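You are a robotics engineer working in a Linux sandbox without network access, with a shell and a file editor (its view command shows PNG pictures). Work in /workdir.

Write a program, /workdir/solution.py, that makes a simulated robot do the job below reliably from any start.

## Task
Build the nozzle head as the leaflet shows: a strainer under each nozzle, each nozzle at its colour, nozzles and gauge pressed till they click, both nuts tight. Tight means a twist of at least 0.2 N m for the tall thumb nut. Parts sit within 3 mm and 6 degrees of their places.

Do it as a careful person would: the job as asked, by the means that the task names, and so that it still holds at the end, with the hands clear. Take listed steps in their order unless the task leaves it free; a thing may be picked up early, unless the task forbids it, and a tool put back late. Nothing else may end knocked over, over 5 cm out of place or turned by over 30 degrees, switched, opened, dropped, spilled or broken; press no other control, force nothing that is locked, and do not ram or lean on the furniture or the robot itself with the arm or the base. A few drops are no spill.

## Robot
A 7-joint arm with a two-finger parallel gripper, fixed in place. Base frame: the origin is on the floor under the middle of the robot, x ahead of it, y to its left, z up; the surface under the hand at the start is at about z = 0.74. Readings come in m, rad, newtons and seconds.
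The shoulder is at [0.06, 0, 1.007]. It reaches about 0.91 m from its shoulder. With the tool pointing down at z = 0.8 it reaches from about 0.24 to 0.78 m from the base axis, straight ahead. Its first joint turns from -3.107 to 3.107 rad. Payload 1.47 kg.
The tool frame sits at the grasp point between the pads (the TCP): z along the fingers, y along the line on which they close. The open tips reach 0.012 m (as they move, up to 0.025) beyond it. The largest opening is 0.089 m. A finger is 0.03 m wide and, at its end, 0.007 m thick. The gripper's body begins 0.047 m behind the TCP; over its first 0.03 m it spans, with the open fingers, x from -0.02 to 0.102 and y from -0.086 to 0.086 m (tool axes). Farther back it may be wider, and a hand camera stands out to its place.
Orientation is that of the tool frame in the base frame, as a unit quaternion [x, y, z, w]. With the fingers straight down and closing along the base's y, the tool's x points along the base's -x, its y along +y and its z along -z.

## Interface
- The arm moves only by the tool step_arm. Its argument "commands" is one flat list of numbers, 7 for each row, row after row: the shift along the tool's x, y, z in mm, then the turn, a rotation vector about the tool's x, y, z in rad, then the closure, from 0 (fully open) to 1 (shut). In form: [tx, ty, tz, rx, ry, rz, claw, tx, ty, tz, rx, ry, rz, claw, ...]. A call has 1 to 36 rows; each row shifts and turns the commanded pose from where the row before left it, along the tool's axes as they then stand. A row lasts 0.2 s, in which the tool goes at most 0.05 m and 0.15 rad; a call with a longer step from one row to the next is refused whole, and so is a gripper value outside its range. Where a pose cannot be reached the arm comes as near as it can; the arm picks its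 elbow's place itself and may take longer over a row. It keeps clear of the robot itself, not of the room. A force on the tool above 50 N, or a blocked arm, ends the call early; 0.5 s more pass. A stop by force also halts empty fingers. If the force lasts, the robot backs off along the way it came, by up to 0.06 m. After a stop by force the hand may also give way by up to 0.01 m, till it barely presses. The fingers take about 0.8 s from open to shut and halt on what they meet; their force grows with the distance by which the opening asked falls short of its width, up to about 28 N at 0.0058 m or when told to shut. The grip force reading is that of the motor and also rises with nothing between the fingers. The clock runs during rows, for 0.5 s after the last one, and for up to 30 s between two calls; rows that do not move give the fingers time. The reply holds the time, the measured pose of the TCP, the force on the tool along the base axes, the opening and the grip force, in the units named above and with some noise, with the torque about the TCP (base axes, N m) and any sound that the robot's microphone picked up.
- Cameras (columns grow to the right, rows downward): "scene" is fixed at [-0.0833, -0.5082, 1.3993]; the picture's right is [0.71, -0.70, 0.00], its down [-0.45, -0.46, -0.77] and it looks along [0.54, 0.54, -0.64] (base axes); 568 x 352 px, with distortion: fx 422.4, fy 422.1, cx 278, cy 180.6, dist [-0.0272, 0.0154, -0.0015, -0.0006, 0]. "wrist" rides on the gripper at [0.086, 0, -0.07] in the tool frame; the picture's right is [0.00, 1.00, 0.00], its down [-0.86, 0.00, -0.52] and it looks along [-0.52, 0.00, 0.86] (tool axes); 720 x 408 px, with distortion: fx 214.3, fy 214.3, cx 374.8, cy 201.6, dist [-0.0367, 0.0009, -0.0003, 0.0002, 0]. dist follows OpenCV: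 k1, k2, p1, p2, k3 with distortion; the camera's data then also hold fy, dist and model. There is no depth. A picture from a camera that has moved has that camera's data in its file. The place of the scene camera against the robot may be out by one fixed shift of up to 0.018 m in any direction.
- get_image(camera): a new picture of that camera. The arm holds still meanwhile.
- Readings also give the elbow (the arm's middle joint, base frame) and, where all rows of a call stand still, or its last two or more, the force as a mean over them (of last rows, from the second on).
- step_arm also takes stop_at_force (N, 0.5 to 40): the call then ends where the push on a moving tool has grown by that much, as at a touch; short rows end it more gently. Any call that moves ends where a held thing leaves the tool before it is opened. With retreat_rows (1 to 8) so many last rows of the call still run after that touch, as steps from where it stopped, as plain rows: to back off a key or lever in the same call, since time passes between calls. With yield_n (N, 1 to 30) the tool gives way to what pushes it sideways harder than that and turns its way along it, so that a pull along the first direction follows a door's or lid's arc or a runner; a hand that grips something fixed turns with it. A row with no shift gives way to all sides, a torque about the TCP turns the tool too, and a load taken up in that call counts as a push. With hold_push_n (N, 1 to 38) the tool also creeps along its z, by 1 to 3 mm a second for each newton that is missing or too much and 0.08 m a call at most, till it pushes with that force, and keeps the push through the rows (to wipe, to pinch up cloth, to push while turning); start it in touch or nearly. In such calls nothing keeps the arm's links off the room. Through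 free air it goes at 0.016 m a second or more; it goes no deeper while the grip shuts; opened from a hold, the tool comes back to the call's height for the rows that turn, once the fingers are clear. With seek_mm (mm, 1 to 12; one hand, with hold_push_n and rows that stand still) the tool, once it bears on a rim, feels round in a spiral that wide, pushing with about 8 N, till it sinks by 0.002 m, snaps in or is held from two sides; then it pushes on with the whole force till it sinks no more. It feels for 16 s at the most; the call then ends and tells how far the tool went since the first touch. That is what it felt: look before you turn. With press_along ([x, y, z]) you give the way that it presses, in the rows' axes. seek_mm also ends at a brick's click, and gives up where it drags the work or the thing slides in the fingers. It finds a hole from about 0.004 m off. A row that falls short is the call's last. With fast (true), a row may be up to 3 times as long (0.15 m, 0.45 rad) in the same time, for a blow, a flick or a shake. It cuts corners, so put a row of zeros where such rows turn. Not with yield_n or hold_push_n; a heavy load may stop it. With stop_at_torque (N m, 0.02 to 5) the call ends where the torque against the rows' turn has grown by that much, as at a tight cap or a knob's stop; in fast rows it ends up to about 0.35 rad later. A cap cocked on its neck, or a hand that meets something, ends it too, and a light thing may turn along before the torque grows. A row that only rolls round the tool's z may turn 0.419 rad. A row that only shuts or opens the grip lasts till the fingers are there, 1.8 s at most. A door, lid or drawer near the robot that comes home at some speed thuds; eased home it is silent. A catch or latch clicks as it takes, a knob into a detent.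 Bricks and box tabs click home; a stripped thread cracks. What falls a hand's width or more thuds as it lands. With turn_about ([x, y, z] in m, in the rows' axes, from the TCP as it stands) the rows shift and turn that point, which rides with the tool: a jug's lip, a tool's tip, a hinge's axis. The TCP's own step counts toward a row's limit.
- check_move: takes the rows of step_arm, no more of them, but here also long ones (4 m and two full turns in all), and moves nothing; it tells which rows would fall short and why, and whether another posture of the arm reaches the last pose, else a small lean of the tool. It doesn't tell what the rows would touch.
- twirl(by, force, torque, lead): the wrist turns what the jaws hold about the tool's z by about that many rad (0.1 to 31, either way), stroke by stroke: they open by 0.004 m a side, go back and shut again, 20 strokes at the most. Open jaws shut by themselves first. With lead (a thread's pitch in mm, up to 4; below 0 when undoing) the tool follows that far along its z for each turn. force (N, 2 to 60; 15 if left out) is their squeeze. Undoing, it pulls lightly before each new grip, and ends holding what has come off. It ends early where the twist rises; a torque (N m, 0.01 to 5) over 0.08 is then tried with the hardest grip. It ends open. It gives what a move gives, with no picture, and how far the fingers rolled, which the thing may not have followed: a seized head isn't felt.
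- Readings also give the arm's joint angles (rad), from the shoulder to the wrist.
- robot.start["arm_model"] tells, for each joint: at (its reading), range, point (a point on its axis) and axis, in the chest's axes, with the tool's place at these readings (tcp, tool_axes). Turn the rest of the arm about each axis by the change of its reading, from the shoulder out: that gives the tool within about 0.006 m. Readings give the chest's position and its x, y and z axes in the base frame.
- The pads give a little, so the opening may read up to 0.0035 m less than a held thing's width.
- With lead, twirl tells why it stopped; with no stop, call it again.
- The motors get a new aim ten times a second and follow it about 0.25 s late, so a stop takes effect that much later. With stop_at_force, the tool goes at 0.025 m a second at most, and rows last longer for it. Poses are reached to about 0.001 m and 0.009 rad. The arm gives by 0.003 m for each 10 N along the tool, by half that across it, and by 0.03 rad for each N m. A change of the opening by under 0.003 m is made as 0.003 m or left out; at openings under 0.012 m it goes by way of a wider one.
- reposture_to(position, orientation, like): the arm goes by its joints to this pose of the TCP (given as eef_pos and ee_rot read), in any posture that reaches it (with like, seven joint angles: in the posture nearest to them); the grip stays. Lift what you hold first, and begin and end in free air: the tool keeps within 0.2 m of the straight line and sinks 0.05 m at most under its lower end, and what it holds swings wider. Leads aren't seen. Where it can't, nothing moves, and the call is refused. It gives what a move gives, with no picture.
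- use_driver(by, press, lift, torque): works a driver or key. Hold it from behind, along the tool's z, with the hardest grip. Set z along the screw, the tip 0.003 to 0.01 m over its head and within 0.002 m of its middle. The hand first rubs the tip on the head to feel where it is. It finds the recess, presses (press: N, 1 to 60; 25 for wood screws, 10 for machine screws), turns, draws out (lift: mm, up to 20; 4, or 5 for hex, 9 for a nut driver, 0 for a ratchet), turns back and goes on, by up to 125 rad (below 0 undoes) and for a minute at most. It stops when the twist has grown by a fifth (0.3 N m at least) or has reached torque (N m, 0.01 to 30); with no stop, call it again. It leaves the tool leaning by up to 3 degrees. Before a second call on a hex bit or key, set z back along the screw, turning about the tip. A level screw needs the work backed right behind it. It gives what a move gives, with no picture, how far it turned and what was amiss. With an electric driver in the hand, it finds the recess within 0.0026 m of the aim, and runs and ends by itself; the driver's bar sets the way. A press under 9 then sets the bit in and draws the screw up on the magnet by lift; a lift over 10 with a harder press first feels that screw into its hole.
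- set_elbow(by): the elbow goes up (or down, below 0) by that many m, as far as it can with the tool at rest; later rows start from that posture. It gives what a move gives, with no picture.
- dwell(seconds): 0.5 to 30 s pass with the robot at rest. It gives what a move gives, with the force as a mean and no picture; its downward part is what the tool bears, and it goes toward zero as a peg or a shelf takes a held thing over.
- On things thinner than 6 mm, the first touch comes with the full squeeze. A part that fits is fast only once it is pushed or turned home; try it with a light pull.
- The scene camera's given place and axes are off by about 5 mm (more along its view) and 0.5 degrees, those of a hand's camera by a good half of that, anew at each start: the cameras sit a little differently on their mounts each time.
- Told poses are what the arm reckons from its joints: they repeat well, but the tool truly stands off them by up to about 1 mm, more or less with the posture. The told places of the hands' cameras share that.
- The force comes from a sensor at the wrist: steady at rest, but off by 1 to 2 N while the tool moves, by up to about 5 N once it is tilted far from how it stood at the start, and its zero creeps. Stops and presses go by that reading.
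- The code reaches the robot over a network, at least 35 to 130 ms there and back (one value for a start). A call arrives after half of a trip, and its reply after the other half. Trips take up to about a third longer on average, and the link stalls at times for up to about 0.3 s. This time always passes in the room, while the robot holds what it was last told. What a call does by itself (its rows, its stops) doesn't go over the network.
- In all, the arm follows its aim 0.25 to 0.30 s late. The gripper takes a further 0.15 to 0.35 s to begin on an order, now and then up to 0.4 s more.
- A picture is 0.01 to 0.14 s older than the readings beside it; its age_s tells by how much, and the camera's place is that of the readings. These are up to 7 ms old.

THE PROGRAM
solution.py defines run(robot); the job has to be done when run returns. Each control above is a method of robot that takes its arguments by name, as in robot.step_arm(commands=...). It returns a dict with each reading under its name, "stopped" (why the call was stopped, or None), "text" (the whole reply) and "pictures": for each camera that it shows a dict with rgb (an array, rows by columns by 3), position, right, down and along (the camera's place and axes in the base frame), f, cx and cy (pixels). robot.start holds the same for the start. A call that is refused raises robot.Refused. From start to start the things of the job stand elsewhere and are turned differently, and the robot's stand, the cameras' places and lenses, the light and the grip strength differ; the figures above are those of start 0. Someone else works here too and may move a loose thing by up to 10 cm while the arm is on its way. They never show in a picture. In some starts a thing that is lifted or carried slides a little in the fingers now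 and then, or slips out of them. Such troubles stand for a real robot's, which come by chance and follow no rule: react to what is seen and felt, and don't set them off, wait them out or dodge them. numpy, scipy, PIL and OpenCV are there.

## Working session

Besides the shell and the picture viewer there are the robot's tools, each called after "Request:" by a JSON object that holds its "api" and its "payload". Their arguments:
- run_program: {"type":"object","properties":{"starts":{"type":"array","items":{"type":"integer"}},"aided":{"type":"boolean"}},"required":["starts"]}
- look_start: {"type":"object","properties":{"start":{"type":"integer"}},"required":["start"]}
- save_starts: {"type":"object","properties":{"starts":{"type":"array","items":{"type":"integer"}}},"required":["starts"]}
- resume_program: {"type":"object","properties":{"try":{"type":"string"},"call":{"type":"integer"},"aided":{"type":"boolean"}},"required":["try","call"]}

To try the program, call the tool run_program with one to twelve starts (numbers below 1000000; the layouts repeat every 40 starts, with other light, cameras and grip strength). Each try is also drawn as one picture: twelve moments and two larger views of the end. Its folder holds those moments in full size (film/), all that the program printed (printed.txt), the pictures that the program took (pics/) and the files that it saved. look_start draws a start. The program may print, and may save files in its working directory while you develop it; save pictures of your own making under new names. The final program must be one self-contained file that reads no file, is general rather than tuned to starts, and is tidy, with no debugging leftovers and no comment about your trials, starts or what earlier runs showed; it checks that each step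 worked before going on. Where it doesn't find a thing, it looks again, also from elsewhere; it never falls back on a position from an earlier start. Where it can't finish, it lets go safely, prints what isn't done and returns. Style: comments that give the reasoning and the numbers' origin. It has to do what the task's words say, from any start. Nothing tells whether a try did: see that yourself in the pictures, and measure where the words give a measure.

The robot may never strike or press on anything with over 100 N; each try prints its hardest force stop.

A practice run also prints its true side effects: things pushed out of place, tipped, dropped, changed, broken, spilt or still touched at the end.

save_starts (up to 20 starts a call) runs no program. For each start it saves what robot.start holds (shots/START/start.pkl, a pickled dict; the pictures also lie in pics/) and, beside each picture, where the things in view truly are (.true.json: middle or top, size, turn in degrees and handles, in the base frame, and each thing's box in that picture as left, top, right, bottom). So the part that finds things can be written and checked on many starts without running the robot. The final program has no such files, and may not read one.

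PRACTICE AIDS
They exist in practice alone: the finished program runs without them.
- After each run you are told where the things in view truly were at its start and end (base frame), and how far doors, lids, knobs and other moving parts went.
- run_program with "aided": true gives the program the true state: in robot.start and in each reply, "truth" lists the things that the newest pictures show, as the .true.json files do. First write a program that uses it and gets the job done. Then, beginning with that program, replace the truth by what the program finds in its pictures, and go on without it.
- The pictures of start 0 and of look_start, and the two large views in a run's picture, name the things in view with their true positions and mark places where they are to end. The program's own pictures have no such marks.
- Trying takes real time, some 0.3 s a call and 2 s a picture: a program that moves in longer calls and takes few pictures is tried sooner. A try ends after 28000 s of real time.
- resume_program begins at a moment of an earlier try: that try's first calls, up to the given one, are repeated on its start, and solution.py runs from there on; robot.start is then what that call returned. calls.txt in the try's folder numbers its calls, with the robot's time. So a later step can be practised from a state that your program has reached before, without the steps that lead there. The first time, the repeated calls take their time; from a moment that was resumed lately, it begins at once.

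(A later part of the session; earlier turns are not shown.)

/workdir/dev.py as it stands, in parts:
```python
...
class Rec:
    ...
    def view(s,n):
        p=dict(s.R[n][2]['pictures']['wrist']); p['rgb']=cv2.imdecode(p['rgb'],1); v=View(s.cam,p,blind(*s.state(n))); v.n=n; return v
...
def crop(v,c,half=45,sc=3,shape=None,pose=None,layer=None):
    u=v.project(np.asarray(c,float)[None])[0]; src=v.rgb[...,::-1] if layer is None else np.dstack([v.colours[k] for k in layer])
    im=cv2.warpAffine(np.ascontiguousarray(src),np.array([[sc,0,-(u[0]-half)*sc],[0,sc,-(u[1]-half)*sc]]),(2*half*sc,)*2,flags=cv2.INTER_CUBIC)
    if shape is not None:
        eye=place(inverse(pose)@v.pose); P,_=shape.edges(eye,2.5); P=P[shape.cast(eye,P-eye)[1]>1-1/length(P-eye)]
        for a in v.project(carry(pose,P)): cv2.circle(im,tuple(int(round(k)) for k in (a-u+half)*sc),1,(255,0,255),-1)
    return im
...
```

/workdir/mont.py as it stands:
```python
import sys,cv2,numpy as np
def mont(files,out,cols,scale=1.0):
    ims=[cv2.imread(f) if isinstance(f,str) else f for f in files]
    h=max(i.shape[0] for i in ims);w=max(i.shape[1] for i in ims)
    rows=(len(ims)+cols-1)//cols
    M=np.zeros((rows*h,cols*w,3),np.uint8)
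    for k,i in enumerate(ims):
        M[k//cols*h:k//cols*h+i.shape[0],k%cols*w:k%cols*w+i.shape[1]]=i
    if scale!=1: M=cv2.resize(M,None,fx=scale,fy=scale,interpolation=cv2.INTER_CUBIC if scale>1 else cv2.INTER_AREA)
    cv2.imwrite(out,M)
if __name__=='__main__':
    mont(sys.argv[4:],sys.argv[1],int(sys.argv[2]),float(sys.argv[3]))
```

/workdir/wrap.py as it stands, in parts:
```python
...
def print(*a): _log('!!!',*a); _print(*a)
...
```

```bash
cd /workdir; cat src/c_vision.py
```

```text
# ----------------------------------------------------------------------------------------------
# Seeing
# ----------------------------------------------------------------------------------------------

# Typical RGB against the table's, where there is one. Only the direction of the change across an
# edge is used.
SWATCHES = np.array([(1, 1, 1), (0.25, 0.28, 0.38), (0.95, 1.05, 1.35), (1.3, 1.4, 1.7), (1.1, 0.3, 0.3),
                     (0.25, 0.7, 0.45), (0.2, 0.5, 1.2), (1.2, 0.95, 0.35), (0.15, 0.1, 0.03), *[(np.nan,) * 3] * 4])


def tone_of(rgb):
    """For each pixel: log(R/G), log(B/G) and its log brightness."""
    logs = np.log(rgb.astype(np.float32) + 4)  # the 4 keeps grain in the blacks from looking coloured
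    return np.stack([logs[..., 0] - logs[..., 1], logs[..., 2] - logs[..., 1], logs.mean(-1)], -1)


def ramp(values, zero, one):
    return np.clip((values - zero) / (one - zero), 0, 1)


def colours_of(red, blue, light):
    """How much each pixel is of each colour, from 0 to 1. The three parts of the tone come less
    the table's, which takes out the camera's cast and exposure. The ramps span the gaps between
    the tones that the parts show, lit and shaded. Brass pales where it is brightly lit."""
    lit = ramp(light, -2.4, -1.9)
    white = ramp(light + 2 * blue, 0.05, 0.35) * ramp(blue, -0.02, 0.05) * ramp(np.abs(red), 0.3, 0.2)
    return {TABLE: (ramp(np.abs(red - 0.01), 0.10, 0.05) * ramp(np.abs(blue + 0.04), 0.14, 0.09)
                    * ramp(np.abs(light + 0.2), 0.7, 0.45)),
            DARK: ramp(light, -0.25, -0.85),
            WHITE: white,
            RED: ramp(red + 0.45 * np.minimum(blue, 0), 0.3, 0.55) * ramp(light, -2.8, -2.3),
            GREEN: ramp(red, -0.25, -0.45) * ramp(blue, 0.25, 0.1) * lit,
            BLUE: ramp(blue, 0.33, 0.5) * ramp(red, -0.1, -0.25) * lit,
            YELLOW: (ramp(0.5 * light - blue, 0.17, 0.33) * ramp(blue, -0.04, -0.12)
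                     * ramp(np.abs(red - 0.15), 0.35, 0.25))}


def sample(image, pixels):
    """The image at any array of pixel positions; 0 outside it."""
    flat = np.clip(pixels, -9, 9999).astype(np.float32).reshape(-1, pixels.shape[-2], 2)
    values = cv2.remap(image, flat, None, cv2.INTER_LINEAR)
    return values.reshape(pixels.shape[:-1] + image.shape[2:]).astype(np.float32)


class Camera:
    """What all pictures of the hand camera share: its true seat on the mount, and the table's hue."""

    def __init__(self):
        self.mount, self.table_hue, self.table_light = np.eye(4), None, None

    def learn_table(self, views):
        """The table is the yellowest of the large areas: start among the pixels with least blue
        and move to the nearest peak of hues."""
        tones = np.concatenate([tone_of(view.rgb[::4, ::4])[view.clear[::4, ::4] > 0] for view in views])
        hues = tones[tones[:, 2] > 4.3, :2]
        self.table_hue = np.median(hues[hues[:, 1] < np.percentile(hues[:, 1], 25)], 0)
        for _ in range(10):
            self.table_hue = hues[length(hues - self.table_hue) < 0.05].mean(0)
        self.table_light = np.median(tones[length(tones[:, :2] - self.table_hue) < 0.04, 2])


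class View:
    """One picture, undistorted and split into colours. `blind` holds spheres that block the view."""

    def __init__(self, camera, picture, blind):
        self.camera = camera
        self.lens = np.array([[picture["f"], 0, picture["cx"]], [0, picture["fy"], picture["cy"]], [0, 0, 1.0]])
        self.told = shift(from_base(picture["position"]))
        self.told[:3, :3] = np.array([picture["right"], picture["down"], picture["along"]]).T
        height, width = picture["rgb"].shape[:2]
        maps = cv2.initUndistortRectifyMap(self.lens, np.array(picture["dist"]), None, self.lens,
                                           (width, height), cv2.CV_32FC1)
        self.rgb = cv2.remap(picture["rgb"], *maps, cv2.INTER_CUBIC)

        self.clear = np.zeros((height, width), np.uint8)
        self.clear[2:int(0.85 * height), 2:-2] = 255  # the gripper's body fills the last rows
        for *centre, radius in blind[carry(inverse(self.pose), blind[:, :3])[:, 2] > 15]:
            self.hide(centre + (radius + 2.5) * BALL)
        self.past_hand = self.clear.copy()

    @cached_property
    def colours(self):
        """The share of each colour in each pixel. The exposure is read off the table."""
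        camera, tone = self.camera, tone_of(self.rgb)
        tone[..., :2] -= camera.table_hue
        on_table = (length(tone[..., :2]) < 0.04) & (np.abs(tone[..., 2] - camera.table_light) < 0.5)
        tone[..., 2] -= np.median(tone[on_table, 2]) if on_table.mean() > 0.05 else camera.table_light
        return {colour: (255 * share).astype(np.uint8) for colour, share in colours_of(*cv2.split(tone)).items()}

    @property
    def pose(self):
        return self.told @ self.camera.mount

    def project(self, points, mount=None):
        local = carry(inverse(self.pose if mount is None else self.told @ mount), points) @ self.lens.T
        return local[..., :2] / np.maximum(local[..., 2:], 1e-3)

    def hide(self, points):
        """Rules out the pixels that a convex body with these points covers."""
        ahead = points[carry(inverse(self.pose), points)[:, 2] > 12]
        if len(ahead) > 2:
            cv2.fillConvexPoly(self.clear, cv2.convexHull(self.project(ahead).astype(np.int32)), 0)

    def sees(self, points):
        return sample(self.clear, self.project(points)) / 255

    def edges(self, shape, pose, reach):
        """Looks for the shape's visible colour edges within `reach` pixels of where they should be.
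        Gives the shape's points, the picture's normals and pixels for them, and weights."""
        eye = place(inverse(pose) @ self.pose)
        points, tangents = shape.edges(eye, 1.5)
        across = np.cross(points - eye, tangents)
        across *= 0.5 / length(across)[:, None]
        before, after = (shape.cast(eye, points + side * across - eye)[0] for side in (-1, 1))
        colour = np.append(shape.colour, TABLE)
        keep = (colour[before] != colour[after]) & (colour[before] != ANY) & (colour[after] != ANY)
        keep &= shape.cast(eye, points - eye)[1] > 1 - 1.0 / length(points - eye)
        keep &= sample(self.past_hand, self.project(carry(pose, points))) > 254
        if keep.sum() < 2:
            return np.zeros((0, 3)), np.zeros((0, 2)), np.zeros((0, 2)), np.zeros(0)
        points, tangents, across = points[keep], tangents[keep], across[keep]
        change = SWATCHES[colour[after[keep]]] - SWATCHES[colour[before[keep]]]

        pixels = self.project(carry(pose, points))
        along = self.project(carry(pose, points + 0.1 * tangents)) - pixels
        along /= length(along)[:, None] + 1e-9
        normals = along[:, ::-1] * [1, -1]
        normals *= np.sign(((self.project(carry(pose, points + across)) - pixels) * normals).sum(1))[:, None]
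        steps = np.arange(-reach - 1, reach + 1.01, 0.5)
        line = pixels[:, None] + steps[:, None] * normals[:, None]
        profile = sum(sample(self.rgb, line + k * along[:, None]) for k in (-1, 0, 1)) / 3
        rise = profile[:, 2:] - profile[:, :-2]
        slope = (rise * (change / length(change)[:, None])[:, None]).sum(2)
        slope = np.where(np.isnan(slope), length(rise), slope)
        left, middle, right, steps = slope[:, :-2], slope[:, 1:-1], slope[:, 2:], steps[2:-2]
        peaks = np.where((middle >= left) & (middle > right), middle, 0)
        best = np.arange(len(points)), (peaks * np.exp(-0.5 * (steps / reach) ** 2)).argmax(1)
        bend = np.minimum(left[best] - 2 * middle[best] + right[best], -1e-6)
        offsets = steps[best[1]] + np.clip(0.25 * (left[best] - right[best]) / bend, -0.5, 0.5)
        # Grain alone gives slopes of a few grey levels a pixel; a clean edge gives 30 and more.
        return points, normals, pixels + offsets[:, None] * normals, np.clip((peaks[best] - 6) / 24, 0, 1)


BALL = np.array([d / length(np.array(d)) for d in itertools.product((-1, 0, 1), repeat=3) if any(d)])
WIDE_REACHES = (8, 6, 4, 3, 2, 1.5, 1.5)


def refine(shape, pose, views, reaches=(4, 3, 2, 1.5, 1.5), also=None):
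    """Slides and turns a thing on the table until its edges lie on those in the pictures (robust
    Gauss-Newton). It can also fit the thing's height and "tilt", or the camera's "mount". Gives a
    score and the pose. The score is the share of the edges that were found within a pixel, taken in
    the direction in which it is least: a long thing that is slid along itself still matches most."""
    camera, pivot = views[0].camera, carry(pose, shape.middle[None])[0]
    more = {None: [], "tilt": [1, 1, 10, 0.15, 0.1, 0.01], "mount": [4, 4, 4, 0.01, 0.01, 0.01]}[also]
    spread = np.array([5, 5, max(0.05, 5 / shape.radius), *more])
    first_mount, values = camera.mount, np.zeros(len(spread))

    def unpack(values):
        moved, change = nudge(pivot, *values[:3]) @ pose, np.eye(4)
        if also:
            change[:3, 3], change[:3, :3] = values[3:6], Rotation.from_rotvec(values[6:]).as_matrix()
        return (moved @ change, first_mount) if also == "tilt" else (moved, first_mount @ change)

    def misses(values):
        moved, mount = unpack(values)
        return np.concatenate([((view.project(carry(moved, points), mount) - pixels) * normals).sum(1)
                               for view, (points, normals, pixels, _) in zip(views, marks)])

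    for reach in reaches:
        marks = [view.edges(shape, unpack(values)[0], reach) for view in views]
        strength, miss = np.concatenate([mark[3] for mark in marks]), misses(values)
        rates = np.array([(misses(values + 0.01 * unit) - miss) / 0.01 for unit in np.diag(spread)]).T
        step = np.zeros(len(spread))
        for softness in reach * np.array([2, 1, 0.5, 0.3, 0.3, 0.3, 0.3]):
            weights = strength / (1 + ((miss + rates @ step) / softness) ** 2) ** 2
            step = np.linalg.solve((rates.T * weights) @ rates + np.eye(len(spread)),
                                   -(rates.T * weights) @ miss - values / spread)
        values = values + step * spread
        camera.mount = unpack(values)[1]
    found = (strength > 0.2) & (np.abs(misses(values)) < 1)
    moves = rates[:, :2 if shape.round.all() else 3]
    # The 250 stands for about ten more edges that were not found, so that a few prove nothing.
    shares = np.linalg.solve(moves.T @ moves + 250 * np.eye(moves.shape[1]), (moves.T * found) @ moves)
    return np.linalg.eigvals(shares).real.min(), unpack(values)[0]


def template(shape, eye, up):
    """How a round part stands out, seen from the eye: points in its frame and, for each colour,
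    weights that are positive on its solids of that colour and negative just around them."""
    sight = shape.middle - eye
    across = np.cross(sight, Z + 1e-4 * X)
    axes = np.array([across, np.cross(across, sight)])
    axes /= length(axes)[:, None]
    half = np.abs((shape.frame - shape.middle) @ axes.T).max(0) + 3
    spacing = np.sqrt(half.prod() * 4 / 1100)
    u, v = (np.arange(-h, h, spacing) for h in half)
    points = shape.middle + np.stack(grid(u, v), 1) @ axes
    solid, depth = shape.cast(eye, points - eye)
    colour = np.append(shape.colour, TABLE)[solid]
    shiny = colour >= STEEL
    if shiny.any():
        hits = eye + (points[shiny] - eye) * depth[shiny, None]
        colour[shiny] = np.where(shape.distance(hits + up) > 0.4, WHITE, ANY)
    solid[colour == ANY] = -1
    weights, total = {}, 1e-6
    for index in np.unique(solid[solid >= 0]):
        inside = solid == index
        own = colour[inside][0]
        near = cv2.dilate(inside.reshape(len(u), -1).astype(np.uint8), np.ones((5, 5), np.uint8)).ravel() > 0
        around = near & (colour != own) & (colour != ANY)
        # By the root of the area, so that a tip or a hole still has a say beside a large body.
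        say = np.sqrt(inside.sum())
        weights[own] = weights.get(own, 0) + say * (inside / inside.sum() - around / max(around.sum(), 1))
        total += say
    return points, {colour: w / total for colour, w in weights.items()}


def likeness(shape, pose, view, moves):
    """How well the picture shows the part in its pose, after each of some small moves; 1 at best."""
    points, weights = template(shape, place(inverse(pose) @ view.pose), pose[2, :3])
    pixels = view.project(carry(moves @ pose, points))
    return sum((sample(view.colours[colour], pixels) @ w for colour, w in weights.items()), np.zeros(len(moves))) / 255


def align(part, pose, views, steps, rise=False, span=1):
    """Climbs to the best mean likeness by sliding the part (up to `span` steps at a time), turning
    it if it lies and, with rise, raising or lowering it. Of three views the worst is left out, as
    something may be in the way."""
    shape, score = part.shape, 0.0
    for step in steps:
        slides, spread = step * np.arange(-span, span + 1), step * np.array([-1, 0, 1])
        dx, dy, dz, dyaw = grid(slides, slides, spread if rise else [0],
                                [0] if is_upright(pose) else spread / shape.radius)
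        moves = shift(np.outer(dz, Z)) @ nudge(carry(pose, shape.middle[None])[0], dx, dy, dyaw)
        scores = np.array([[likeness(look, pose, view, moves) for view in views] for look in part.looks(pose)])
        scores = np.sort(scores, 1)[:, int(len(views) == 3):].mean(1).max(0)
        score, pose = scores.max(), moves[scores.argmax()] @ pose
    return score, pose


def settle(part, pose, views, rise=False):
    """The score and pose of a round part that should show within a few mm of that pose. Colours
    alone tell little about polished steel, or about a strainer that lies in its own shadow, so
    there the edges have half the say."""
    score, pose = align(part, pose, views, (2, 2, 1, 1, 0.5, 0.5, 0.25), rise)
    if part.is_polished or (part.shape is STRAINER and not is_upright(pose)):
        share, pose = refine(part.shape, pose, views)
        score = (score + share) / 2
    return score, pose


def best_views(views, points, count):
    """The nearest views that show these points well."""
    shares = np.array([view.sees(points).mean() for view in views])
    costs = np.array([length(place(view.pose) - points.mean(0)) for view in views]) / (shares + 1e-3) ** 3
    return [views[k] for k in np.argsort(costs)[:count] if shares[k] > 0.1 and costs[k] < 4 * costs.min()]


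def best_of(finds):
    return max(finds, key=lambda find: find[0])


def recognise(thing, guess, views):
    """The best account of the pictures near a guess, over all the ways in which the thing can
    rest: a score and a pose. The guess is a level frame under the thing's middle. If it lies above
    the table, the height is fitted too, and that freedom costs some of the score."""
    shape, raised = thing.shape, guess[2, 3] > 1
    views = best_views(views, carry(guess @ thing.rests[0], shape.frame), 3 + thing.is_polished)
    if not views:
        return 0.0, guess @ thing.rests[0]
    if not thing.is_round:
        finals = [refine(look, guess @ rest, views, WIDE_REACHES)
                  for rest in thing.rests for look in thing.looks(guess)]
        if raised or best_of(finals)[0] < 0.5:
            for propped in thing.propped:
                score, pose = refine(shape, guess @ propped, views, (14, 10, *WIDE_REACHES), "tilt")
                finals.append((score - 0.15, pose))
        return best_of(finals)
    finals = []
    for rest in thing.rests:
        if is_upright(rest):
            tries = [align(thing, guess @ rest, views, [shape.radius / 7], span=6)]
        else:
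            tries = [align(thing, guess @ turn(Z, yaw) @ rest, views, shape.radius / np.array([4, 4, 4, 8, 12]))
                     for yaw in deg(np.arange(0, 180 if thing.reversible else 360, 30))]
        for _, pose in sorted(tries, key=lambda find: -find[0])[:2]:
            score, pose = settle(thing, pose, views, raised)
            finals.append((score - raised * (0.2 if is_upright(rest) else 0.1), pose))  # what falls seldom stands
    return best_of(finals)


def follow(thing, pose, view):
    """The score and pose of a thing that should show within a few mm of that pose."""
    if thing.is_round and not thing.is_polished:
        return settle(thing, pose, [view])
    return best_of(refine(look, pose, [view]) for look in thing.looks(pose))


def seat_score(part, pose, view):
    """How well the picture shows a part on the bar in just that pose."""
    if part.shape is STRAINER:
        # An empty port has the same colours as a strainer's end. Only the strainer has its white ring
        # all round so small a hole, and at least twice as bright as that.
        ends = shift(np.stack(grid(*[np.arange(-1.5, 1.6, 0.5)] * 2, [26]), 1)) @ pose
        hole, rim = (tone_of(sample(view.rgb, view.project(carry(ends, np.c_[ring(radius), np.zeros(8)]))))[..., 2]
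                     for radius in (2, 4.75))
        return part.sure * (rim - hole).min(1).max() / np.log(2)
    score, seen = follow(part, pose, view) if part.is_round else refine(PLATE_ON_BAR, pose, [view], (2, 1.5, 1.5))
    return score * (length((place(seen) - place(pose))[:2]) < 2.5)


def calibrate(poses, views):
    """Seen from all sides, the bar tells how the camera truly sits on the hand. Of the poses that
    the bar may have, the one that fits best is kept. Gives its score and that pose."""
    camera, fits = views[0].camera, []
    for pose in poses:
        camera.mount = np.eye(4)
        fits.append((*refine(BAR, pose, views, WIDE_REACHES, "mount"), camera.mount))
    score, pose, camera.mount = best_of(fits)
    return score, pose


def read_labels(bar, views):
    """The colours of the labels on the bar's flank, port by port, or None if they are in doubt."""
    votes = np.zeros((len(PORTS), len(NOZZLE_COLOURS)))
    for view, side in itertools.product(views, (-1, 1)):
        eye = place(inverse(bar.pose) @ view.pose)
        for port, x in enumerate(PORTS):
            if side * eye[1] - LABEL_Y > 0.15 * length(eye - x * X):
                patch = np.stack(grid(x + np.arange(-10, 11, 2), [side * LABEL_Y], LABEL_Z + np.arange(-3, 4)), 1)
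                points = carry(bar.pose, patch)
                votes[port] += [(sample(view.colours[colour], view.project(points)) * view.sees(points)).mean() / 255
                                for colour in NOZZLE_COLOURS.values()]
    orders = sorted(itertools.permutations(range(len(PORTS))), key=lambda order: -np.trace(votes[:, order]))
    best, next_best = (np.trace(votes[:, order]) for order in orders[:2])
    return [list(NOZZLE_COLOURS)[k] for k in orders[0]] if best - next_best > 0.3 + 0.1 * best else None


class Chart:
    """Pictures laid over each other on level planes. What truly lies in a plane falls on the same
    cell in all of them; the rest is smeared."""
    CELL = 2.5
    LOW, HIGH = np.array([-300.0, -750.0]), np.array([950.0, 950.0])
    SIZE = tuple(((HIGH - LOW) / CELL).astype(int))

    def __init__(self, views):
        self.views, self.layers = views, {}

    @classmethod
    def spots(cls, rows, columns):
        return np.stack([cls.LOW[0] + cls.CELL * columns, cls.LOW[1] + cls.CELL * rows, 0.0 * rows], -1)

    @classmethod
    def cells(cls, points):
        return (points[..., :2] - cls.LOW) / cls.CELL

    @classmethod
    def warp(cls, view, image, z):
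        plane = np.array([[cls.CELL, 0, cls.LOW[0]], [0, cls.CELL, cls.LOW[1]], [0, 0, z], [0, 0, 1]])
        to_pixel = view.lens @ inverse(view.pose)[:3] @ plane
        warped = cv2.warpPerspective(image, to_pixel, cls.SIZE, flags=cv2.INTER_LINEAR | cv2.WARP_INVERSE_MAP)
        return warped.astype(np.float32) / 255

    @classmethod
    def nearness(cls, view):
        """How much a view has to say about each cell: most under the camera, nothing behind it."""
        x, y = (cls.LOW[k] + cls.CELL * np.arange(cls.SIZE[k], dtype=np.float32) - view.pose[k, 3] for k in (0, 1))
        x, y, height = x[None].astype(np.float32), y[:, None].astype(np.float32), float(view.pose[2, 3])
        a, b, c = view.pose[:3, 2].tolist()
        return (a * x + b * y > c * height) * (200 ** 2 / (x * x + y * y + height ** 2)) ** 2

    def layer(self, colour, z):
        if (colour, z) not in self.layers:
            total, weight = 0.0, 1e-4
            for view in self.views:
                say = self.warp(view, view.clear, z) * self.nearness(view)
                total, weight = total + say * self.warp(view, view.colours[colour], z), weight + say
            self.layers[colour, z] = total / weight
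        return self.layers[colour, z]

    def peaks(self, marks, floor, allowed, count, apart, yaws):
        """The best of the allowed places for a thing with these marks, as level frames on a floor
        of that height."""
        best, best_yaw = np.full(self.SIZE[::-1], -9, np.float32), np.zeros(self.SIZE[::-1])
        pad = int(max(length(points).max() for *_, points in marks) / self.CELL) + 2
        padded = [np.pad(cv2.blur(self.layer(colour, floor + z), (3, 3)), pad) * (weight / len(points))
                  for colour, weight, z, points in marks]
        for yaw in yaws:
            score = np.zeros_like(best)
            for layer, (*_, points) in zip(padded, marks):
                for i, j in pad + np.round(points @ turn(Z, yaw)[:2, :2].T / self.CELL).astype(int):
                    score += layer[j:j + self.SIZE[1], i:i + self.SIZE[0]]
            best_yaw[score > best] = yaw
            best = np.maximum(best, score)
        best[~allowed], found = -9, []
        while len(found) < count and best.max() > 0.1:
            row, column = np.unravel_index(best.argmax(), best.shape)
            found.append(shift(self.spots(row, column) + floor * Z) @ turn(Z, best_yaw[row, column]))
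            cv2.circle(best, (int(column), int(row)), int(apart / self.CELL), -9, -1)
        return found
```

```bash
cd /workdir; cat src/e_world.py
```

```text
# ----------------------------------------------------------------------------------------------
# What stands where, and how the arm can work among it
# ----------------------------------------------------------------------------------------------

HOVER = 50.0    # the hand comes straight down, and leaves straight up, by this much
SPINS = turn(Z, deg(np.arange(0, 360, 15)))
# Beyond these leans the camera, or the box opposite it, comes down to the table.
LEANS = deg(np.array([-58, -50, -42, -35, -28, -20, -10, 0, 10, 20, 26, 32]))
HEADROOM = Shape(box(ANY, (-110, 166), (-30, 30), (0, 100)))  # the bar with the gauge's top, and a little more


class World:
    CLUTTER = 20.0          # the two blocks and the plate's rest are 12 to 22 mm high
    FLOORS = (0, 16, 44)    # a part that falls may stay on the table, on one of those, or on the bar
    ELBOW_ROOM = 490.0      # this near the shoulder there is open space above the table's height
    DEPTH = 550.0           # farther behind the table's front edge stand tall stores, as pale as it is

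    def __init__(self):
        self.column = Thing("robot", Shape(rod(ANY, 70, -200, 330)), pose=np.eye(4))
        self.bar = Thing("bar", BAR, [BAR_MARKS], shift(-BAR.middle * X) @ PORT_SLIPS, sure=0.3)
        self.leaflet = Thing("leaflet", LEAFLET, [LEAFLET_MARKS], [LEAFLET_LEAN], sure=0.35)
        self.easel = Thing("leaflet's prop", LEAFLET_BULK)
        self.strainers = [new_strainer() for _ in PORTS]
        self.nozzles = [new_nozzle(name) for name in NOZZLE_COLOURS]
        self.nuts = [new_nut() for _ in STUDS]
        self.plate, self.gauge = new_plate(), new_gauge()
        self.parts = [*self.strainers, *self.nozzles, self.plate, *self.nuts, self.gauge]  # in the leaflet's order
        self.decoys = []  # taken for parts, but out of the hand's reach
        self.spots = Chart.spots(*np.indices(Chart.SIZE[::-1]))
        self.bare = self.table = self.worktop = np.ones(Chart.SIZE[::-1], bool)
        self.to_clutter = self.to_wall = self.to_edge = np.full(Chart.SIZE[::-1], 999, np.float32)

    def things(self, *but):
        """All known things but those; with the bar, what is fitted to it is left out too."""
        return [thing for thing in (self.column, self.bar, self.leaflet, self.easel, *self.parts, *self.decoys)
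                if thing.pose is not None and thing not in but and not (thing.fitted and self.bar in but)]

    def loose(self, *but):
        return [part for part in self.parts if part.pose is not None and not part.fitted and part not in but]

    def assign_seats(self, labels):
        """The labels are the colours of the ports, in the order of PORTS."""
        nozzle_ports = [PORTS[labels.index(name)] for name in NOZZLE_COLOURS]
        for part, x in zip(self.parts, (*PORTS, *nozzle_ports, 0.0, *STUDS, SOCKET)):
            part.seat = shift([x, 0, part.seat_z])

    def move(self, thing, pose):
        """The fitted parts go with the bar and belong to its look. One that was offered may hide
        whatever lies behind its way down."""
        thing.pose, look = pose, BAR
        for part in self.parts:
            if part.fitted:
                part.pose, look = self.bar.pose @ part.seat, look.joined(part.shape, place(part.seat))
        self.bar.standing = [look]
        for part in self.loose():
            if part.offered:
                way = box(ANY, *zip(part.shape.low - 3 * (X + Y), part.shape.high + [3, 3, part.entry]), sharp=False)
                self.bar.standing.append(look.joined(Shape(way), place(part.seat)))

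    def twins(self, part):
        """The parts of its kind that are yet to be fitted."""
        return [twin for twin in self.parts if twin.name == part.name and not twin.fitted]

    def to_bar(self, thing):
        """How far a thing's middle is from the bar, seen from above."""
        return BAR.distance(carry(inverse(self.bar.pose), place(thing.spot)[None]))[0]

    def footprints(self, things, margin):
        """The cells that lie under the things or within the margin of them."""
        cells = np.zeros(self.table.shape, np.uint8)
        for thing in things:
            outline = cv2.convexHull(Chart.cells(carry(thing.pose, thing.shape.frame)).round().astype(np.int32))
            cv2.fillConvexPoly(cells, outline, 1)
        return self.depth(cells == 0) <= margin

    @staticmethod
    def depth(cells):
        """How far each cell lies inside a region."""
        return np.minimum(cv2.distanceTransform(cells.astype(np.uint8), cv2.DIST_L2, 5), 999) * Chart.CELL

    @staticmethod
    def hull(cells):
        outline = cv2.convexHull(cv2.findNonZero(cells.astype(np.uint8)))
        return cv2.fillConvexPoly(np.zeros(cells.shape, np.uint8), outline, 1) > 0

    def map_table(self, chart):
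        """The table is the hull of the large bare patches. A wall may rise from any edge of it
        but the one toward the robot. The worktop is what is left of it without things wider than
        90 mm: the bar and the blocks are narrower, cartons and tubs are not."""
        self.bare = chart.layer(TABLE, 0) > 0.35
        _, patch, stats, _ = cv2.connectedComponentsWithStats((self.depth(self.bare) > 10).astype(np.uint8))
        large = (stats[patch, cv2.CC_STAT_AREA] * Chart.CELL ** 2 > 150 ** 2) & (patch > 0)
        if not large.any():
            raise Trouble("no table is in view")
        self.table = self.depth(~self.hull(large)) <= 10
        ways = turn(Z, deg(np.arange(0, 360, 0.5)))[:, :3, 0]
        fronts = (self.spots[self.table & (self.depth(self.table) < 4)] @ ways.T).min(0)
        self.table &= self.spots @ ways[fronts.argmax()] < fronts.max() + self.DEPTH
        self.to_edge = self.depth(self.table)
        self.worktop = (self.to_edge > 10) & (self.depth(self.depth(~self.bare) < 45) > 45)
        room = self.hull(self.table | (length(self.spots) < self.ELBOW_ROOM))
        self.to_wall = self.depth(room) - self.depth(~room)

    def map_clutter(self):
        """Whatever is neither bare table nor a part is kept clear of, too."""
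        self.bare = self.bare | self.footprints(self.loose(), 12)
        self.to_clutter = self.depth(self.bare)

    def floors(self, thing):
        """The heights on which a thing that was sighted at its pose may truly rest."""
        if thing not in self.parts:
            return self.FLOORS[:1]
        return self.FLOORS[:3 if self.to_bar(thing) < 30 else 2 if self.clutter_near(thing.middle) < 30 else 1]

    def clutter_near(self, points):
        return sample(self.to_clutter, Chart.cells(np.reshape(points, (1, -1, 3))))[0]

    def brink(self, points):
        """The price of having a part over these points: one that falls may roll for 200 mm."""
        return np.maximum(200 - sample(self.to_edge, Chart.cells(points[None]))[0], 0) / 40

    def distance(self, points, *but):
        """How far each point is from the nearest known thing, up to 150 mm."""
        flat = points.reshape(-1, 3)
        gaps = np.full(len(flat), 150.0)
        for thing in self.things(*but):
            local = carry(inverse(thing.pose), flat)
            near = np.maximum(thing.shape.low - local, local - thing.shape.high).max(1) < np.minimum(gaps, 100)
            if near.any():
                gaps[near] = np.minimum(gaps[near], thing.shape.distance(local[near]))
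        return gaps.reshape(points.shape[:-1])

    def risk(self, centres, radii, room, *but):
        """The price of each row of spheres: it grows as they come nearer than `room` to a thing
        or to clutter, or pass beyond the table, and is endless where they would touch a thing."""
        gap = (self.distance(centres, *but) - radii).min(1)
        cells = Chart.cells(centres)
        clutter = np.hypot(sample(self.to_clutter, cells), np.maximum(centres[..., 2] - self.CLUTTER, 0))
        overhang = radii - sample(self.to_wall, cells)
        price = (3 * np.maximum(1 - gap / room, 0) + 3 * np.maximum(1 - (clutter - radii).min(1) / (room / 3), 0)
                 + np.maximum(overhang.max(1), 0) / 4)
        return np.where((gap > 0.5) & ((centres[..., 2] - radii).min(1) > 0.5), price, np.inf)

    def sightings(self, thing, chart, count=1, floor=0):
        """Where the chart's pictures may show so many things of a kind, as scores and poses, best
        first. Places that other things take up are left out."""
        if floor:
            allowed = self.footprints([self.bar], 10) if floor > self.CLUTTER else self.worktop & (self.to_clutter < 10)
            allowed &= ~self.footprints([self.easel, *self.loose(thing), *self.decoys], 3)
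        else:
            allowed = (self.worktop if thing in self.parts else self.table) & ~self.footprints(self.things(thing), 3)
        allowed &= length(self.spots) < 880  # the arm reaches no farther
        yaws = [0.0] if thing.is_round else deg(np.arange(0, 360, 4))
        seeds = []
        for marks in thing.marks:
            for seed in chart.peaks(marks, floor, allowed, 4 + 3 * count, min(thing.shape.radius, 30), yaws):
                if all(length(place(seed) - place(other)) > 6 for other in seeds):
                    seeds.append(seed)
        finds = []
        for score, pose in sorted((recognise(thing, seed, chart.views) for seed in seeds), key=lambda find: -find[0]):
            middle = carry(pose, thing.shape.middle[None])
            apart = all(length(middle - carry(other, thing.shape.middle[None])) > 18 for _, other in finds)
            if score > 0.5 * thing.sure and apart and self.is_vacant(thing, pose):
                finds.append((score, pose))
        return finds

    def is_vacant(self, thing, pose):
        """Whether no other thing is known to be there."""
        return self.distance(carry(pose, thing.shape.middle[None]), thing, self.easel)[0] > 4

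    def take_stock(self, chart):
        """Places all loose parts anew. The most distinct go first, so that their places are ruled
        out for the others."""
        for part in self.loose():
            part.pose = None
        for kind in ([self.plate], *([nozzle] for nozzle in self.nozzles), self.nuts, [self.gauge], self.strainers):
            kind = [part for part in kind if not part.fitted]
            for part, (_, pose) in zip(kind, self.sightings(kind[0], chart, len(kind)) if kind else []):
                part.pose = pose

    def refresh(self, part, views):
        """Brings a part's surroundings up to date from close pictures of it, since its neighbours
        may have been moved, too."""
        for other in self.loose(part):
            near = other.shape.distance(carry(inverse(other.pose), part.middle[None]))[0] < 80
            if near and all(view.sees(carry(other.pose, other.shape.frame)).mean() > 0.9 for view in views):
                score, pose = recognise(other, other.spot, views)
                if score < 0.7 * other.sure or not self.is_vacant(other, pose):
                    score, pose = next(iter(self.sightings(other, Chart(views))), (0.0, None))
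                other.pose = pose if score >= 0.7 * other.sure else None
        seen = np.all([Chart.warp(view, view.clear, 0) > 0.99 for view in views], 0)
        bare = np.any([Chart.warp(view, view.colours[TABLE], 0) > 0.35 for view in views], 0)
        self.bare = np.where(seen & (length(self.spots - part.middle) < 100), bare, self.bare)
        self.map_clutter()

    def free_spots(self, part, count):
        """Level frames on bare table where the arm works with ease, those near the part first."""
        spots = self.spots[::8, ::8].reshape(-1, 3)
        spots = spots[(np.abs(length(spots) - 450) < 130) & self.table[::8, ::8].ravel()]
        room = np.minimum(self.clutter_near(spots), self.distance(spots + 10 * Z, part))
        cost = length(spots - place(part.pose)) / 100 + np.maximum(part.shape.radius + 65 - room, 0) / 10
        cost, chosen = cost + self.brink(spots), []
        for _ in range(count):
            chosen.append(spots[cost.argmin()])
            cost[length(spots - chosen[-1]) < 50] = np.inf
        return shift(np.array(chosen))


def best_grip(part, slant, rests):
    """Where the pads best take a part when they come at it with that slant and must stay off the
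    ground in each of the given poses. Gives the tool's pose in the part's frame, and the length
    of the line that they hold."""
    tip = tip_reach(part.width)
    side, height = grid(np.arange(-16.0, 17), np.arange(-9.5, part.shape.high[2] + 10))
    grips = shift(np.stack([side, 0 * side, height], 1)) @ hand_down(0, slant) @ shift(-tip * Z)

    def on_pad(points, inset):
        x, _, z = np.moveaxis(carry(inverse(grips), points), -1, 0)
        return (np.abs(x) <= 15 - inset) & (z <= tip - inset)

    line = np.outer(np.arange(*part.shank, 0.5), Z)
    held = 0.5 * on_pad(line, 1.5).sum(1)
    for _, centre, (radius, _, half), is_round, _ in part.shape.solids:
        if is_round and radius > part.width / 2 + 1:  # a flange must stay out from between the pads
            chord = np.sqrt(radius ** 2 - part.width ** 2 / 4)
            flange = np.stack(grid(np.linspace(-chord, chord, 9), [0], centre[2] + np.array([-half, half])), 1)
            held[on_pad(flange, -2.2).any(1)] = 0
    corners = carry(grips, np.array([(-15, 0, tip), (15, 0, tip)]))
    spare = np.min([carry(rest, corners)[..., 2].min(1) for rest in rests], 0)
    held[spare < 1.4] = 0
    off_centre = np.abs(carry(inverse(grips), line.mean(0)[None])[:, 0, 0])
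    best = np.argmax(np.minimum(held, 20) + 0.05 * spare - 0.1 * off_centre - 99 * (held == 0))
    return grips[best], held[best]


@dataclass
class Plan:
    grip: np.ndarray    # the tool in the part's frame
    pick: np.ndarray    # the tool where it takes the part
    opening: float      # of the fingers on their way there
    width: float        # of the part between the pads
    slack: float = 4.0  # how much less the opening may read then; the pads alone give by 3.5 mm
    goal: np.ndarray = None  # the part where it is let go


class Planner:
    """Chooses the arm's poses and ways by their price: risk first, then ease."""

    def __init__(self, arm, world):
        self.arm, self.world, self.kinematics = arm, world, arm.kinematics
        self.load = np.zeros((0, 4))  # spheres around what the hand holds, in the tool frame
        self.unrest = 0.0  # raised after a failure, so that the next try is not the same one again
        self.shunned = []  # postures on the way to which the arm was stopped
        self.dice = np.random.default_rng(0)

    def spheres(self, gap):
        return np.vstack([hand_spheres(gap), self.load])

    def body(self, joints, spheres):
        """The hand's and the forearm's spheres in each posture. The large ones are only roughly
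        known, so they get 5 mm more."""
        tool, points, _ = self.kinematics.forward(joints)
        forearm = points[:, 3:4] + np.array([0.6, 0.8, 1.0])[:, None] * (points[:, 5:6] - points[:, 3:4])
        radii = np.r_[spheres[:, 3], 55, 55, 55]
        return np.concatenate([carry(tool, spheres[:, :3]), forearm], 1), radii + 5 * (radii > 14)

    def prices(self, poses, spheres, *but, rise=0.0, room=12.0):
        """The price of standing in each pose and, with rise, of going up from it; and the postures."""
        joints, sound = self.kinematics.solve(poses)
        if rise:
            above, also = self.kinematics.solve(shift(rise * Z) @ poses)
            sound &= also & (np.abs(above - joints).max(1) < 0.6)
        price = np.full(len(poses), np.inf)
        if sound.any():
            centres, radii = self.body(joints[sound], spheres)
            price[sound] = np.max([self.world.risk(centres + up * Z, radii, room, *but)
                                   for up in np.linspace(0, rise, 3 if rise else 1)], 0)
        return price + self.strain(joints), joints

    @staticmethod
    def strain(joints):
        """A stretched or swung elbow and a sharply turned wrist leave little room for corrections."""
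        return 2 * np.maximum(0.8 - joints[:, 3], 0) + 5 * np.abs(joints[:, 2]) + 0.2 * np.abs(joints[:, 4])

    def effort(self, joints):
        dread = sum(20 * ramp(np.abs(joints - posture).max(-1), 0.6, 0.2) for posture in self.shunned)
        return 0.15 * np.abs(joints - self.arm.joints).max(-1) + self.unrest * self.dice.random(len(joints)) + dread

    def passing_risk(self, joints, room):
        """The risk of postures that the hand only passes through or looks from. Those keep out of
        the space above the bar, too, where a part may have been left askew."""
        centres, radii = self.body(joints, self.spheres(self.arm.gap))
        risk, bar = self.world.risk(centres, radii, room), self.world.bar
        if bar.pose is None:
            return risk
        gaps = HEADROOM.distance(carry(inverse(bar.pose), centres).reshape(-1, 3)).reshape(len(joints), -1)
        return risk + np.maximum(radii - gaps, 0).max(1) / 10

    def route(self, target):
        """Postures and poses on the way to the target: straight there if that is clear, else
        over points raised above either end or drawn in toward the robot."""
        ends = np.array([self.arm.pose, target])
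        tucked = [shift([*(min(1, 400 / length(place(end)[:2])) * place(end)[:2]), 230])
                  @ hand_down(heading(end[:3, 1]) - np.pi / 2) for end in ends]
        poses = np.concatenate([ends, shift(50 * Z) @ ends, shift(110 * Z) @ ends, tucked])
        joints, sound = self.kinematics.solve(poses)
        if not sound[1]:
            raise Trouble("a pose is out of reach")
        joints[0], sound[0] = self.arm.joints, True
        poses, joints = poses[sound], joints[sound]

        def risks(postures):
            # A collision is given a finite price, so that the arm can always leave where it is.
            return np.minimum(self.passing_risk(postures, 25.0), 500)

        own, legs = risks(joints), np.zeros((len(joints),) * 2)
        for a, b in itertools.combinations(range(len(joints)), 2):
            span = np.abs(joints[a] - joints[b])
            worst = risks(np.linspace(joints[a], joints[b], 4 + int(40 * span[:6].max() + 6 * span[6]))).max()
            added = worst - own[[k for k in (a, b) if k < 2]].max(initial=0)
            legs[a, b] = 1 + span.max() + 3 * max(added, 0)
            if (a, b) == (0, 1) and added < 0.2:
                return [(joints[1], target)]
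        price, before = shortest_path(legs, directed=False, indices=0, return_predecessors=True)
        if price[1] > 300:
            raise Trouble("no clear way leads there")
        stops = [1]
        while before[stops[0]] != 0:
            stops.insert(0, before[stops[0]])
        return [(joints[k], poses[k]) for k in stops]

    def outlook(self, thing, eyes):
        """A pose from which the camera sees the thing from near by, unhindered, and from another
        side than the given eyes did; None if there is none."""
        target, away = thing.middle, 80 + 0.25 * thing.shape.radius
        azimuth, lean, back = grid(deg(np.arange(0, 360, 20)), deg(np.array([-45, -30, -15, 0, 15])), [0, 50])
        aside = [15, 70 if len(self.load) else 0, away]  # off the tool's axis, to see past what it holds
        poses = shift(target) @ hand_down(azimuth, lean) @ shift(-np.outer(back, Z) - aside)
        joints, sound = self.kinematics.solve(poses)
        price = np.where(sound, self.passing_risk(joints, 30.0) + self.strain(joints), np.inf)
        sights = carry(poses, CAMERA[None])[:, 0] - target
        lines = target + np.linspace(0.15, 1, 12)[:, None] * sights[:, None]
        price += 3 * (self.world.distance(lines, thing).min(1) < 8)
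        sights /= length(sights)[:, None]
        price += self.effort(joints) + back / 50 + 4 * np.abs(np.arccos(sights[:, 2]) - deg(33))
        for eye in eyes:
            apart = np.arccos(np.clip(sights @ (eye - target) / length(eye - target), -1, 1))
            price += 5 * np.maximum(deg(50) - apart, 0)
        return poses[price.argmin()] if np.isfinite(price.min()) else None

    @staticmethod
    def stances(part):
        """The poses that a resting part may be taken to have: its tilt in the plane of the hand's
        lean, a stack of poses, and the angle by which the fingers would come askew."""
        if not part.is_round:
            return [(0.0, part.pose @ SPINS[::12], 0.0)]
        tilt = np.arccos(np.clip(part.pose[2, 2], -1, 1))
        if is_upright(part.pose):
            return [(np.pi * np.round(tilt / np.pi), part.pose @ SPINS, 0.0)]
        # The closing fingers turn a lying part square to them, if it is longer than wide.
        stances, ends = [], [0, np.pi] if part.reversible else [0]
        for skew in deg(np.array([0, 12, 24, 36] if np.ptp(part.shank) > part.width else [0])):
            poses = nudge(part.middle, 0, 0, np.add.outer(ends, [-skew, skew]).ravel()) @ part.pose
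            stances += [(tilt, poses, skew), (-tilt, poses @ HALF_TURN, skew)]
        return stances

    def picks(self, part, tilts, ground, slant_limit=np.pi):
        """The ways to take the part as it rests and then hold it at one of the tilts, with the
        ground so far above its lowest point: price, tilt and a plan without a goal, cheapest first."""
        under = part.level - part.block if part.is_stowed else 0.0  # how far its lowest point is off the ground
        offers = []
        for before, poses, skew in self.stances(part):
            ways, opening = [], part.width + 14 + 30 * np.tan(skew)
            for lean, tilt in itertools.product(LEANS, tilts):
                slant, lean_after = wrap(lean + before), wrap(lean + before - tilt)
                if abs(slant) <= slant_limit + 1e-3 and LEANS[0] - 0.01 < lean_after < LEANS[-1] + 0.01:
                    grounds = resting(part.shape, before, under), resting(part.shape, tilt, -ground)
                    grip, held = best_grip(part, slant, grounds)
                    if held >= 4:
                        ways.append((tilt, grip, abs(lean) + abs(lean_after) + 12 / held + 6 * skew))
            if ways:
                picks = np.array([poses @ grip for _, grip, _ in ways])
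                prices, joints = self.prices(picks.reshape(-1, 4, 4), hand_spheres(opening), part, rise=HOVER)
                prices = (prices + self.effort(joints)).reshape(len(ways), -1)
                offers += [(price.min() + more, tilt, Plan(grip, pick[price.argmin()], opening, part.width))
                           for (tilt, grip, more), pick, price in zip(ways, picks, prices)]
        return sorted(offers, key=lambda offer: offer[0])

    def seating(self, part, grip):
        """The price of the best way round to hold a part on its seat, and its pose then."""
        goals = self.world.bar.pose @ part.seat @ (SPINS if part.is_round else SPINS[::12])
        price, joints = self.prices(goals @ grip, hand_spheres(part.width + 10), part, rise=part.entry + HOVER)
        price += self.effort(joints) / 2
        return price.min(), goals[price.argmin()]

    def lifting(self, clear):
        """The move that takes a part, just lifted clear by so much, up to the hovering height. Near
        the table's edge it leads inward as well, as far as there is room."""
        bearing, reach = grid(deg(np.arange(0, 360, 20)), [0, 40, 80])
        moves = reach[:, None] * turn(Z, bearing)[:, :3, 0] + (HOVER - clear) * Z
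        price = np.max([self.prices(shift(share * moves) @ self.arm.aim, self.spheres(self.arm.gap))[0]
                        for share in (0.15, 0.3, 0.5, 0.75, 1.0)], 0)
        return moves[np.argmin(2 * price + self.world.brink(place(self.arm.aim) + moves) + reach / 100)]

    def twirling(self, nut):
        """The pose in which the pads take a nut's head, wherever it is on the thread, and stay above
        the nozzles as they turn. The wrist is wound back, as a first stroke may roll it on by 4.7 rad."""
        poses = nut.pose @ SPINS @ hand_down(0) @ shift(-(20 + tip_reach(nut.width)) * Z)
        price, joints = self.prices(poses, hand_spheres(nut.width + 14), nut, rise=HOVER)
        return poses[np.argmin(price + 3 * np.abs(joints[:, 6] + 2.4))]

    def parking(self, part, plan, rest):
        """The price of the best free place to set a part down in that pose of rest, and its pose there."""
        spots, tilt = self.world.free_spots(part, 6), np.arccos(np.clip(rest[2, 2], -1, 1))
        goals = (spots[:, None] @ SPINS[::2]).reshape(-1, 4, 4) @ rest
        price, joints = self.prices(goals @ plan.grip, hand_spheres(plan.width + 20), part, rise=HOVER, room=25.0)
        price += self.effort(joints) / 2 + np.repeat(0.15 * np.arange(len(spots)), len(SPINS[::2]))
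        price += 4 * tilt if tilt < deg(40) else 7 + 10 * max(tilt - deg(97), 0)
        # A part that still lies is best stood up next if its top points away from the robot.
        price += np.maximum(-(goals[:, :3, 2] * place(goals)).sum(1) / length(place(goals)), 0)
        return price.min(), goals[price.argmin()]

    def pressing(self, part):
        """The pose in which the shut fingertips rest on the middle of a fitted part's top."""
        slants = LEANS[np.abs(LEANS) < deg(30)]
        tips = shift(part.shape.high[2] * Z) @ hand_down(0, slants)
        tips = tips @ shift(np.outer(15 * np.sign(slants), X) - tip_reach(0) * Z)  # their lower corner
        poses = (part.pose @ SPINS[:, None] @ tips).reshape(-1, 4, 4)
        price, joints = self.prices(poses, hand_spheres(0), part, rise=HOVER)
        price += self.effort(joints) + np.tile(4 * np.abs(slants), len(SPINS))
        return poses[price.argmin()]

    @staticmethod
    def cheapest(offers, finish):
        """Of the picks, the one that is cheapest together with its finish: the price and the plan."""
        best = np.inf, None
        for price, tilt, plan in offers:
            if price < best[0]:
                more, plan.goal = finish(plan, tilt)
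                best = min(best, (price + more, plan), key=lambda offer: offer[0])
        return best

    def plan_fitting(self, part):
        """The cheapest way to carry a part straight to its seat."""
        offers = self.picks(part, [0.0], part.floor - 1.5, part.slant)
        return self.cheapest(offers, lambda plan, _: self.seating(part, plan.grip))

    def plan_staging(self, part):
        """The cheapest way to stand a part up within easy reach or, failing that, to lay it there."""
        offers = self.picks(part, part.parking_tilts, 0.0)
        return self.cheapest(offers, lambda plan, tilt: self.parking(part, plan, resting(part.shape, tilt)))

    def plan_pinch(self, part):
        """The cheapest way to take a part anyhow and put it down in the open just as it lies. One
        that has rolled up against a wall can only be taken by its ends, with the pads' corners."""
        lean, side, lift = grid(LEANS[2:], np.arange(-16.0, 17, 2), [1.5, 4, 7])
        height, offers = part.level + lift + 15 * np.abs(np.sin(lean)), []
        for frame in part.spot @ SPINS[::1 if part.is_round and is_upright(part.pose) else 6]:
            left, right = part.extent(np.outer([1, -1], frame[:3, 1]))
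            width, tips = left + right, np.stack([side, 0 * side + (left - right) / 2, height], 1)
            picks = frame @ shift(tips) @ hand_down(0, lean)
            x, _, z = carry(inverse(picks), part.middle[None])[:, 0].T
            missed = np.maximum(np.maximum(np.abs(x) - 15, z) + 3, 0)  # the pads should cover its middle, or nearly
            picks, more = (picks @ shift(-tip_reach(width) * Z))[missed < 6], (missed + np.abs(lean))[missed < 6]
            if width + 12 < FULL_GAP:
                price, joints = self.prices(picks, hand_spheres(width + 12), part, rise=HOVER, room=6.0)
                price += self.effort(joints) + more
                pick = picks[price.argmin()]
                slack = 0.4 * width  # a part that lies askew is turned by the pads, and is then narrower
                offers.append((price.min(), None, Plan(inverse(part.pose) @ pick, pick, width + 12, width, slack)))
        rest = shift(-part.level * Z) @ inverse(part.spot) @ part.pose
        return self.cheapest(offers, lambda plan, _: self.parking(part, plan, rest))

    def plan_shove(self, part):
        """How the shut fingers best push a part a good way into the open: the pose in which they
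        come down beside it and their move from there, or None. They may brush other loose parts."""
        world, hand, stroke = self.world, hand_spheres(0), 25 + 0.6 * part.shape.radius
        bearing, facing, lean, back = grid(deg(np.arange(0, 360, 15 if part.is_round else 90)),
                                           deg(np.arange(0, 360, 90)), deg(np.array([-20, 0, 20])), [12, 22, 32])
        bearing += heading(part.spot[:3, 0])
        ways = turn(Z, bearing)[:, :3, 0]
        tips = place(part.spot) - part.extent(-ways)[:, None] * ways
        tips[:, 2] = part.level + 3 + 15 * np.abs(np.sin(lean))
        poses = shift(tips) @ hand_down(bearing + facing, lean) @ shift(-tip_reach(0) * Z)
        starts = shift(-back[:, None] * ways) @ poses
        price, joints = self.prices(starts, hand, rise=HOVER, room=8.0)
        price += self.effort(joints) + 2 * np.abs(lean) + back / 30 + np.abs(np.cos(facing))
        for ahead in np.linspace(0, stroke, 3):
            price += self.prices(shift(ahead * ways) @ poses, hand, *world.loose(), room=8.0)[0]
            front = part.middle + (ahead + part.extent(ways))[:, None] * ways
            room = np.minimum(world.distance(front, part), world.clutter_near(front))
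            price += np.maximum(45 - room, 0) / 10
        best = price.argmin()
        return (starts[best], (back[best] + stroke) * ways[best]) if np.isfinite(price[best]) else None
```

```bash
cd /workdir; export OMP_NUM_THREADS=1 OPENBLAS_NUM_THREADS=1; grep -h "calib" runs/02[5-8]_*/log.txt runs/030*/log.txt | awk '{print $4}' | sort | uniq -c | tr '\n' ';'; grep -h "calib" runs/02[5-8]_*/log.txt runs/030*/log.txt | grep -oE "calib [0-9.]+" | sort | uniq -c | tr '\n' ';'; cat > t97.py <<'E'
from dev import *
r=Rec('030_start138')
ns=[n for n in r.pics if 400<n<423]
print(ns)
c=np.array([555,321,10.])
ims=[crop(r.view(n),c,200,1) for n in ns]
ims=[cv2.resize(i,(420,420)) for i in ims]
while len(ims)%3: ims.append(np.zeros_like(ims[0]))
cv2.imwrite('o.png',np.vstack([np.hstack(ims[i:i+3]) for i in range(0,len(ims),3)]))
print([t for t in r.R[ns[-1]][2]['truth'] if 'plate' in t['name']])
E
python t97.py
```

```text
      1 0.20;      1 0.71;     51 calib;      2 calib 0.20;      1 calib 0.21;      1 calib 0.57;      3 calib 0.60;      1 calib 0.64;      3 calib 0.65;      2 calib 0.66;      4 calib 0.67;      2 calib 0.69;      3 calib 0.71;      2 calib 0.72;      2 calib 0.73;      1 calib 0.74;      2 calib 0.75;      4 calib 0.76;      2 calib 0.77;      3 calib 0.78;      1 calib 0.79;      4 calib 0.80;      2 calib 0.81;      1 calib 0.82;      4 calib 0.83;      2 calib 0.84;      1 calib 0.85;[404, 408, 411, 415, 419]
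[{'name': 'keeper plate', 'centre': [0.615, 0.321, 0.751], 'size': [0.212, 0.036, 0.008], 'yaw': -16.0, 'tilt': 24, 'foot_top_z': [0.74, 0.762]}, {'name': 'keeper plate rest', 'centre': [0.678, 0.25, 0.746], 'size': [0.164, 0.056, 0.012], 'yaw': -24.0, 'tilt': 0, 'foot_top_z': [0.74, 0.752]}]
```

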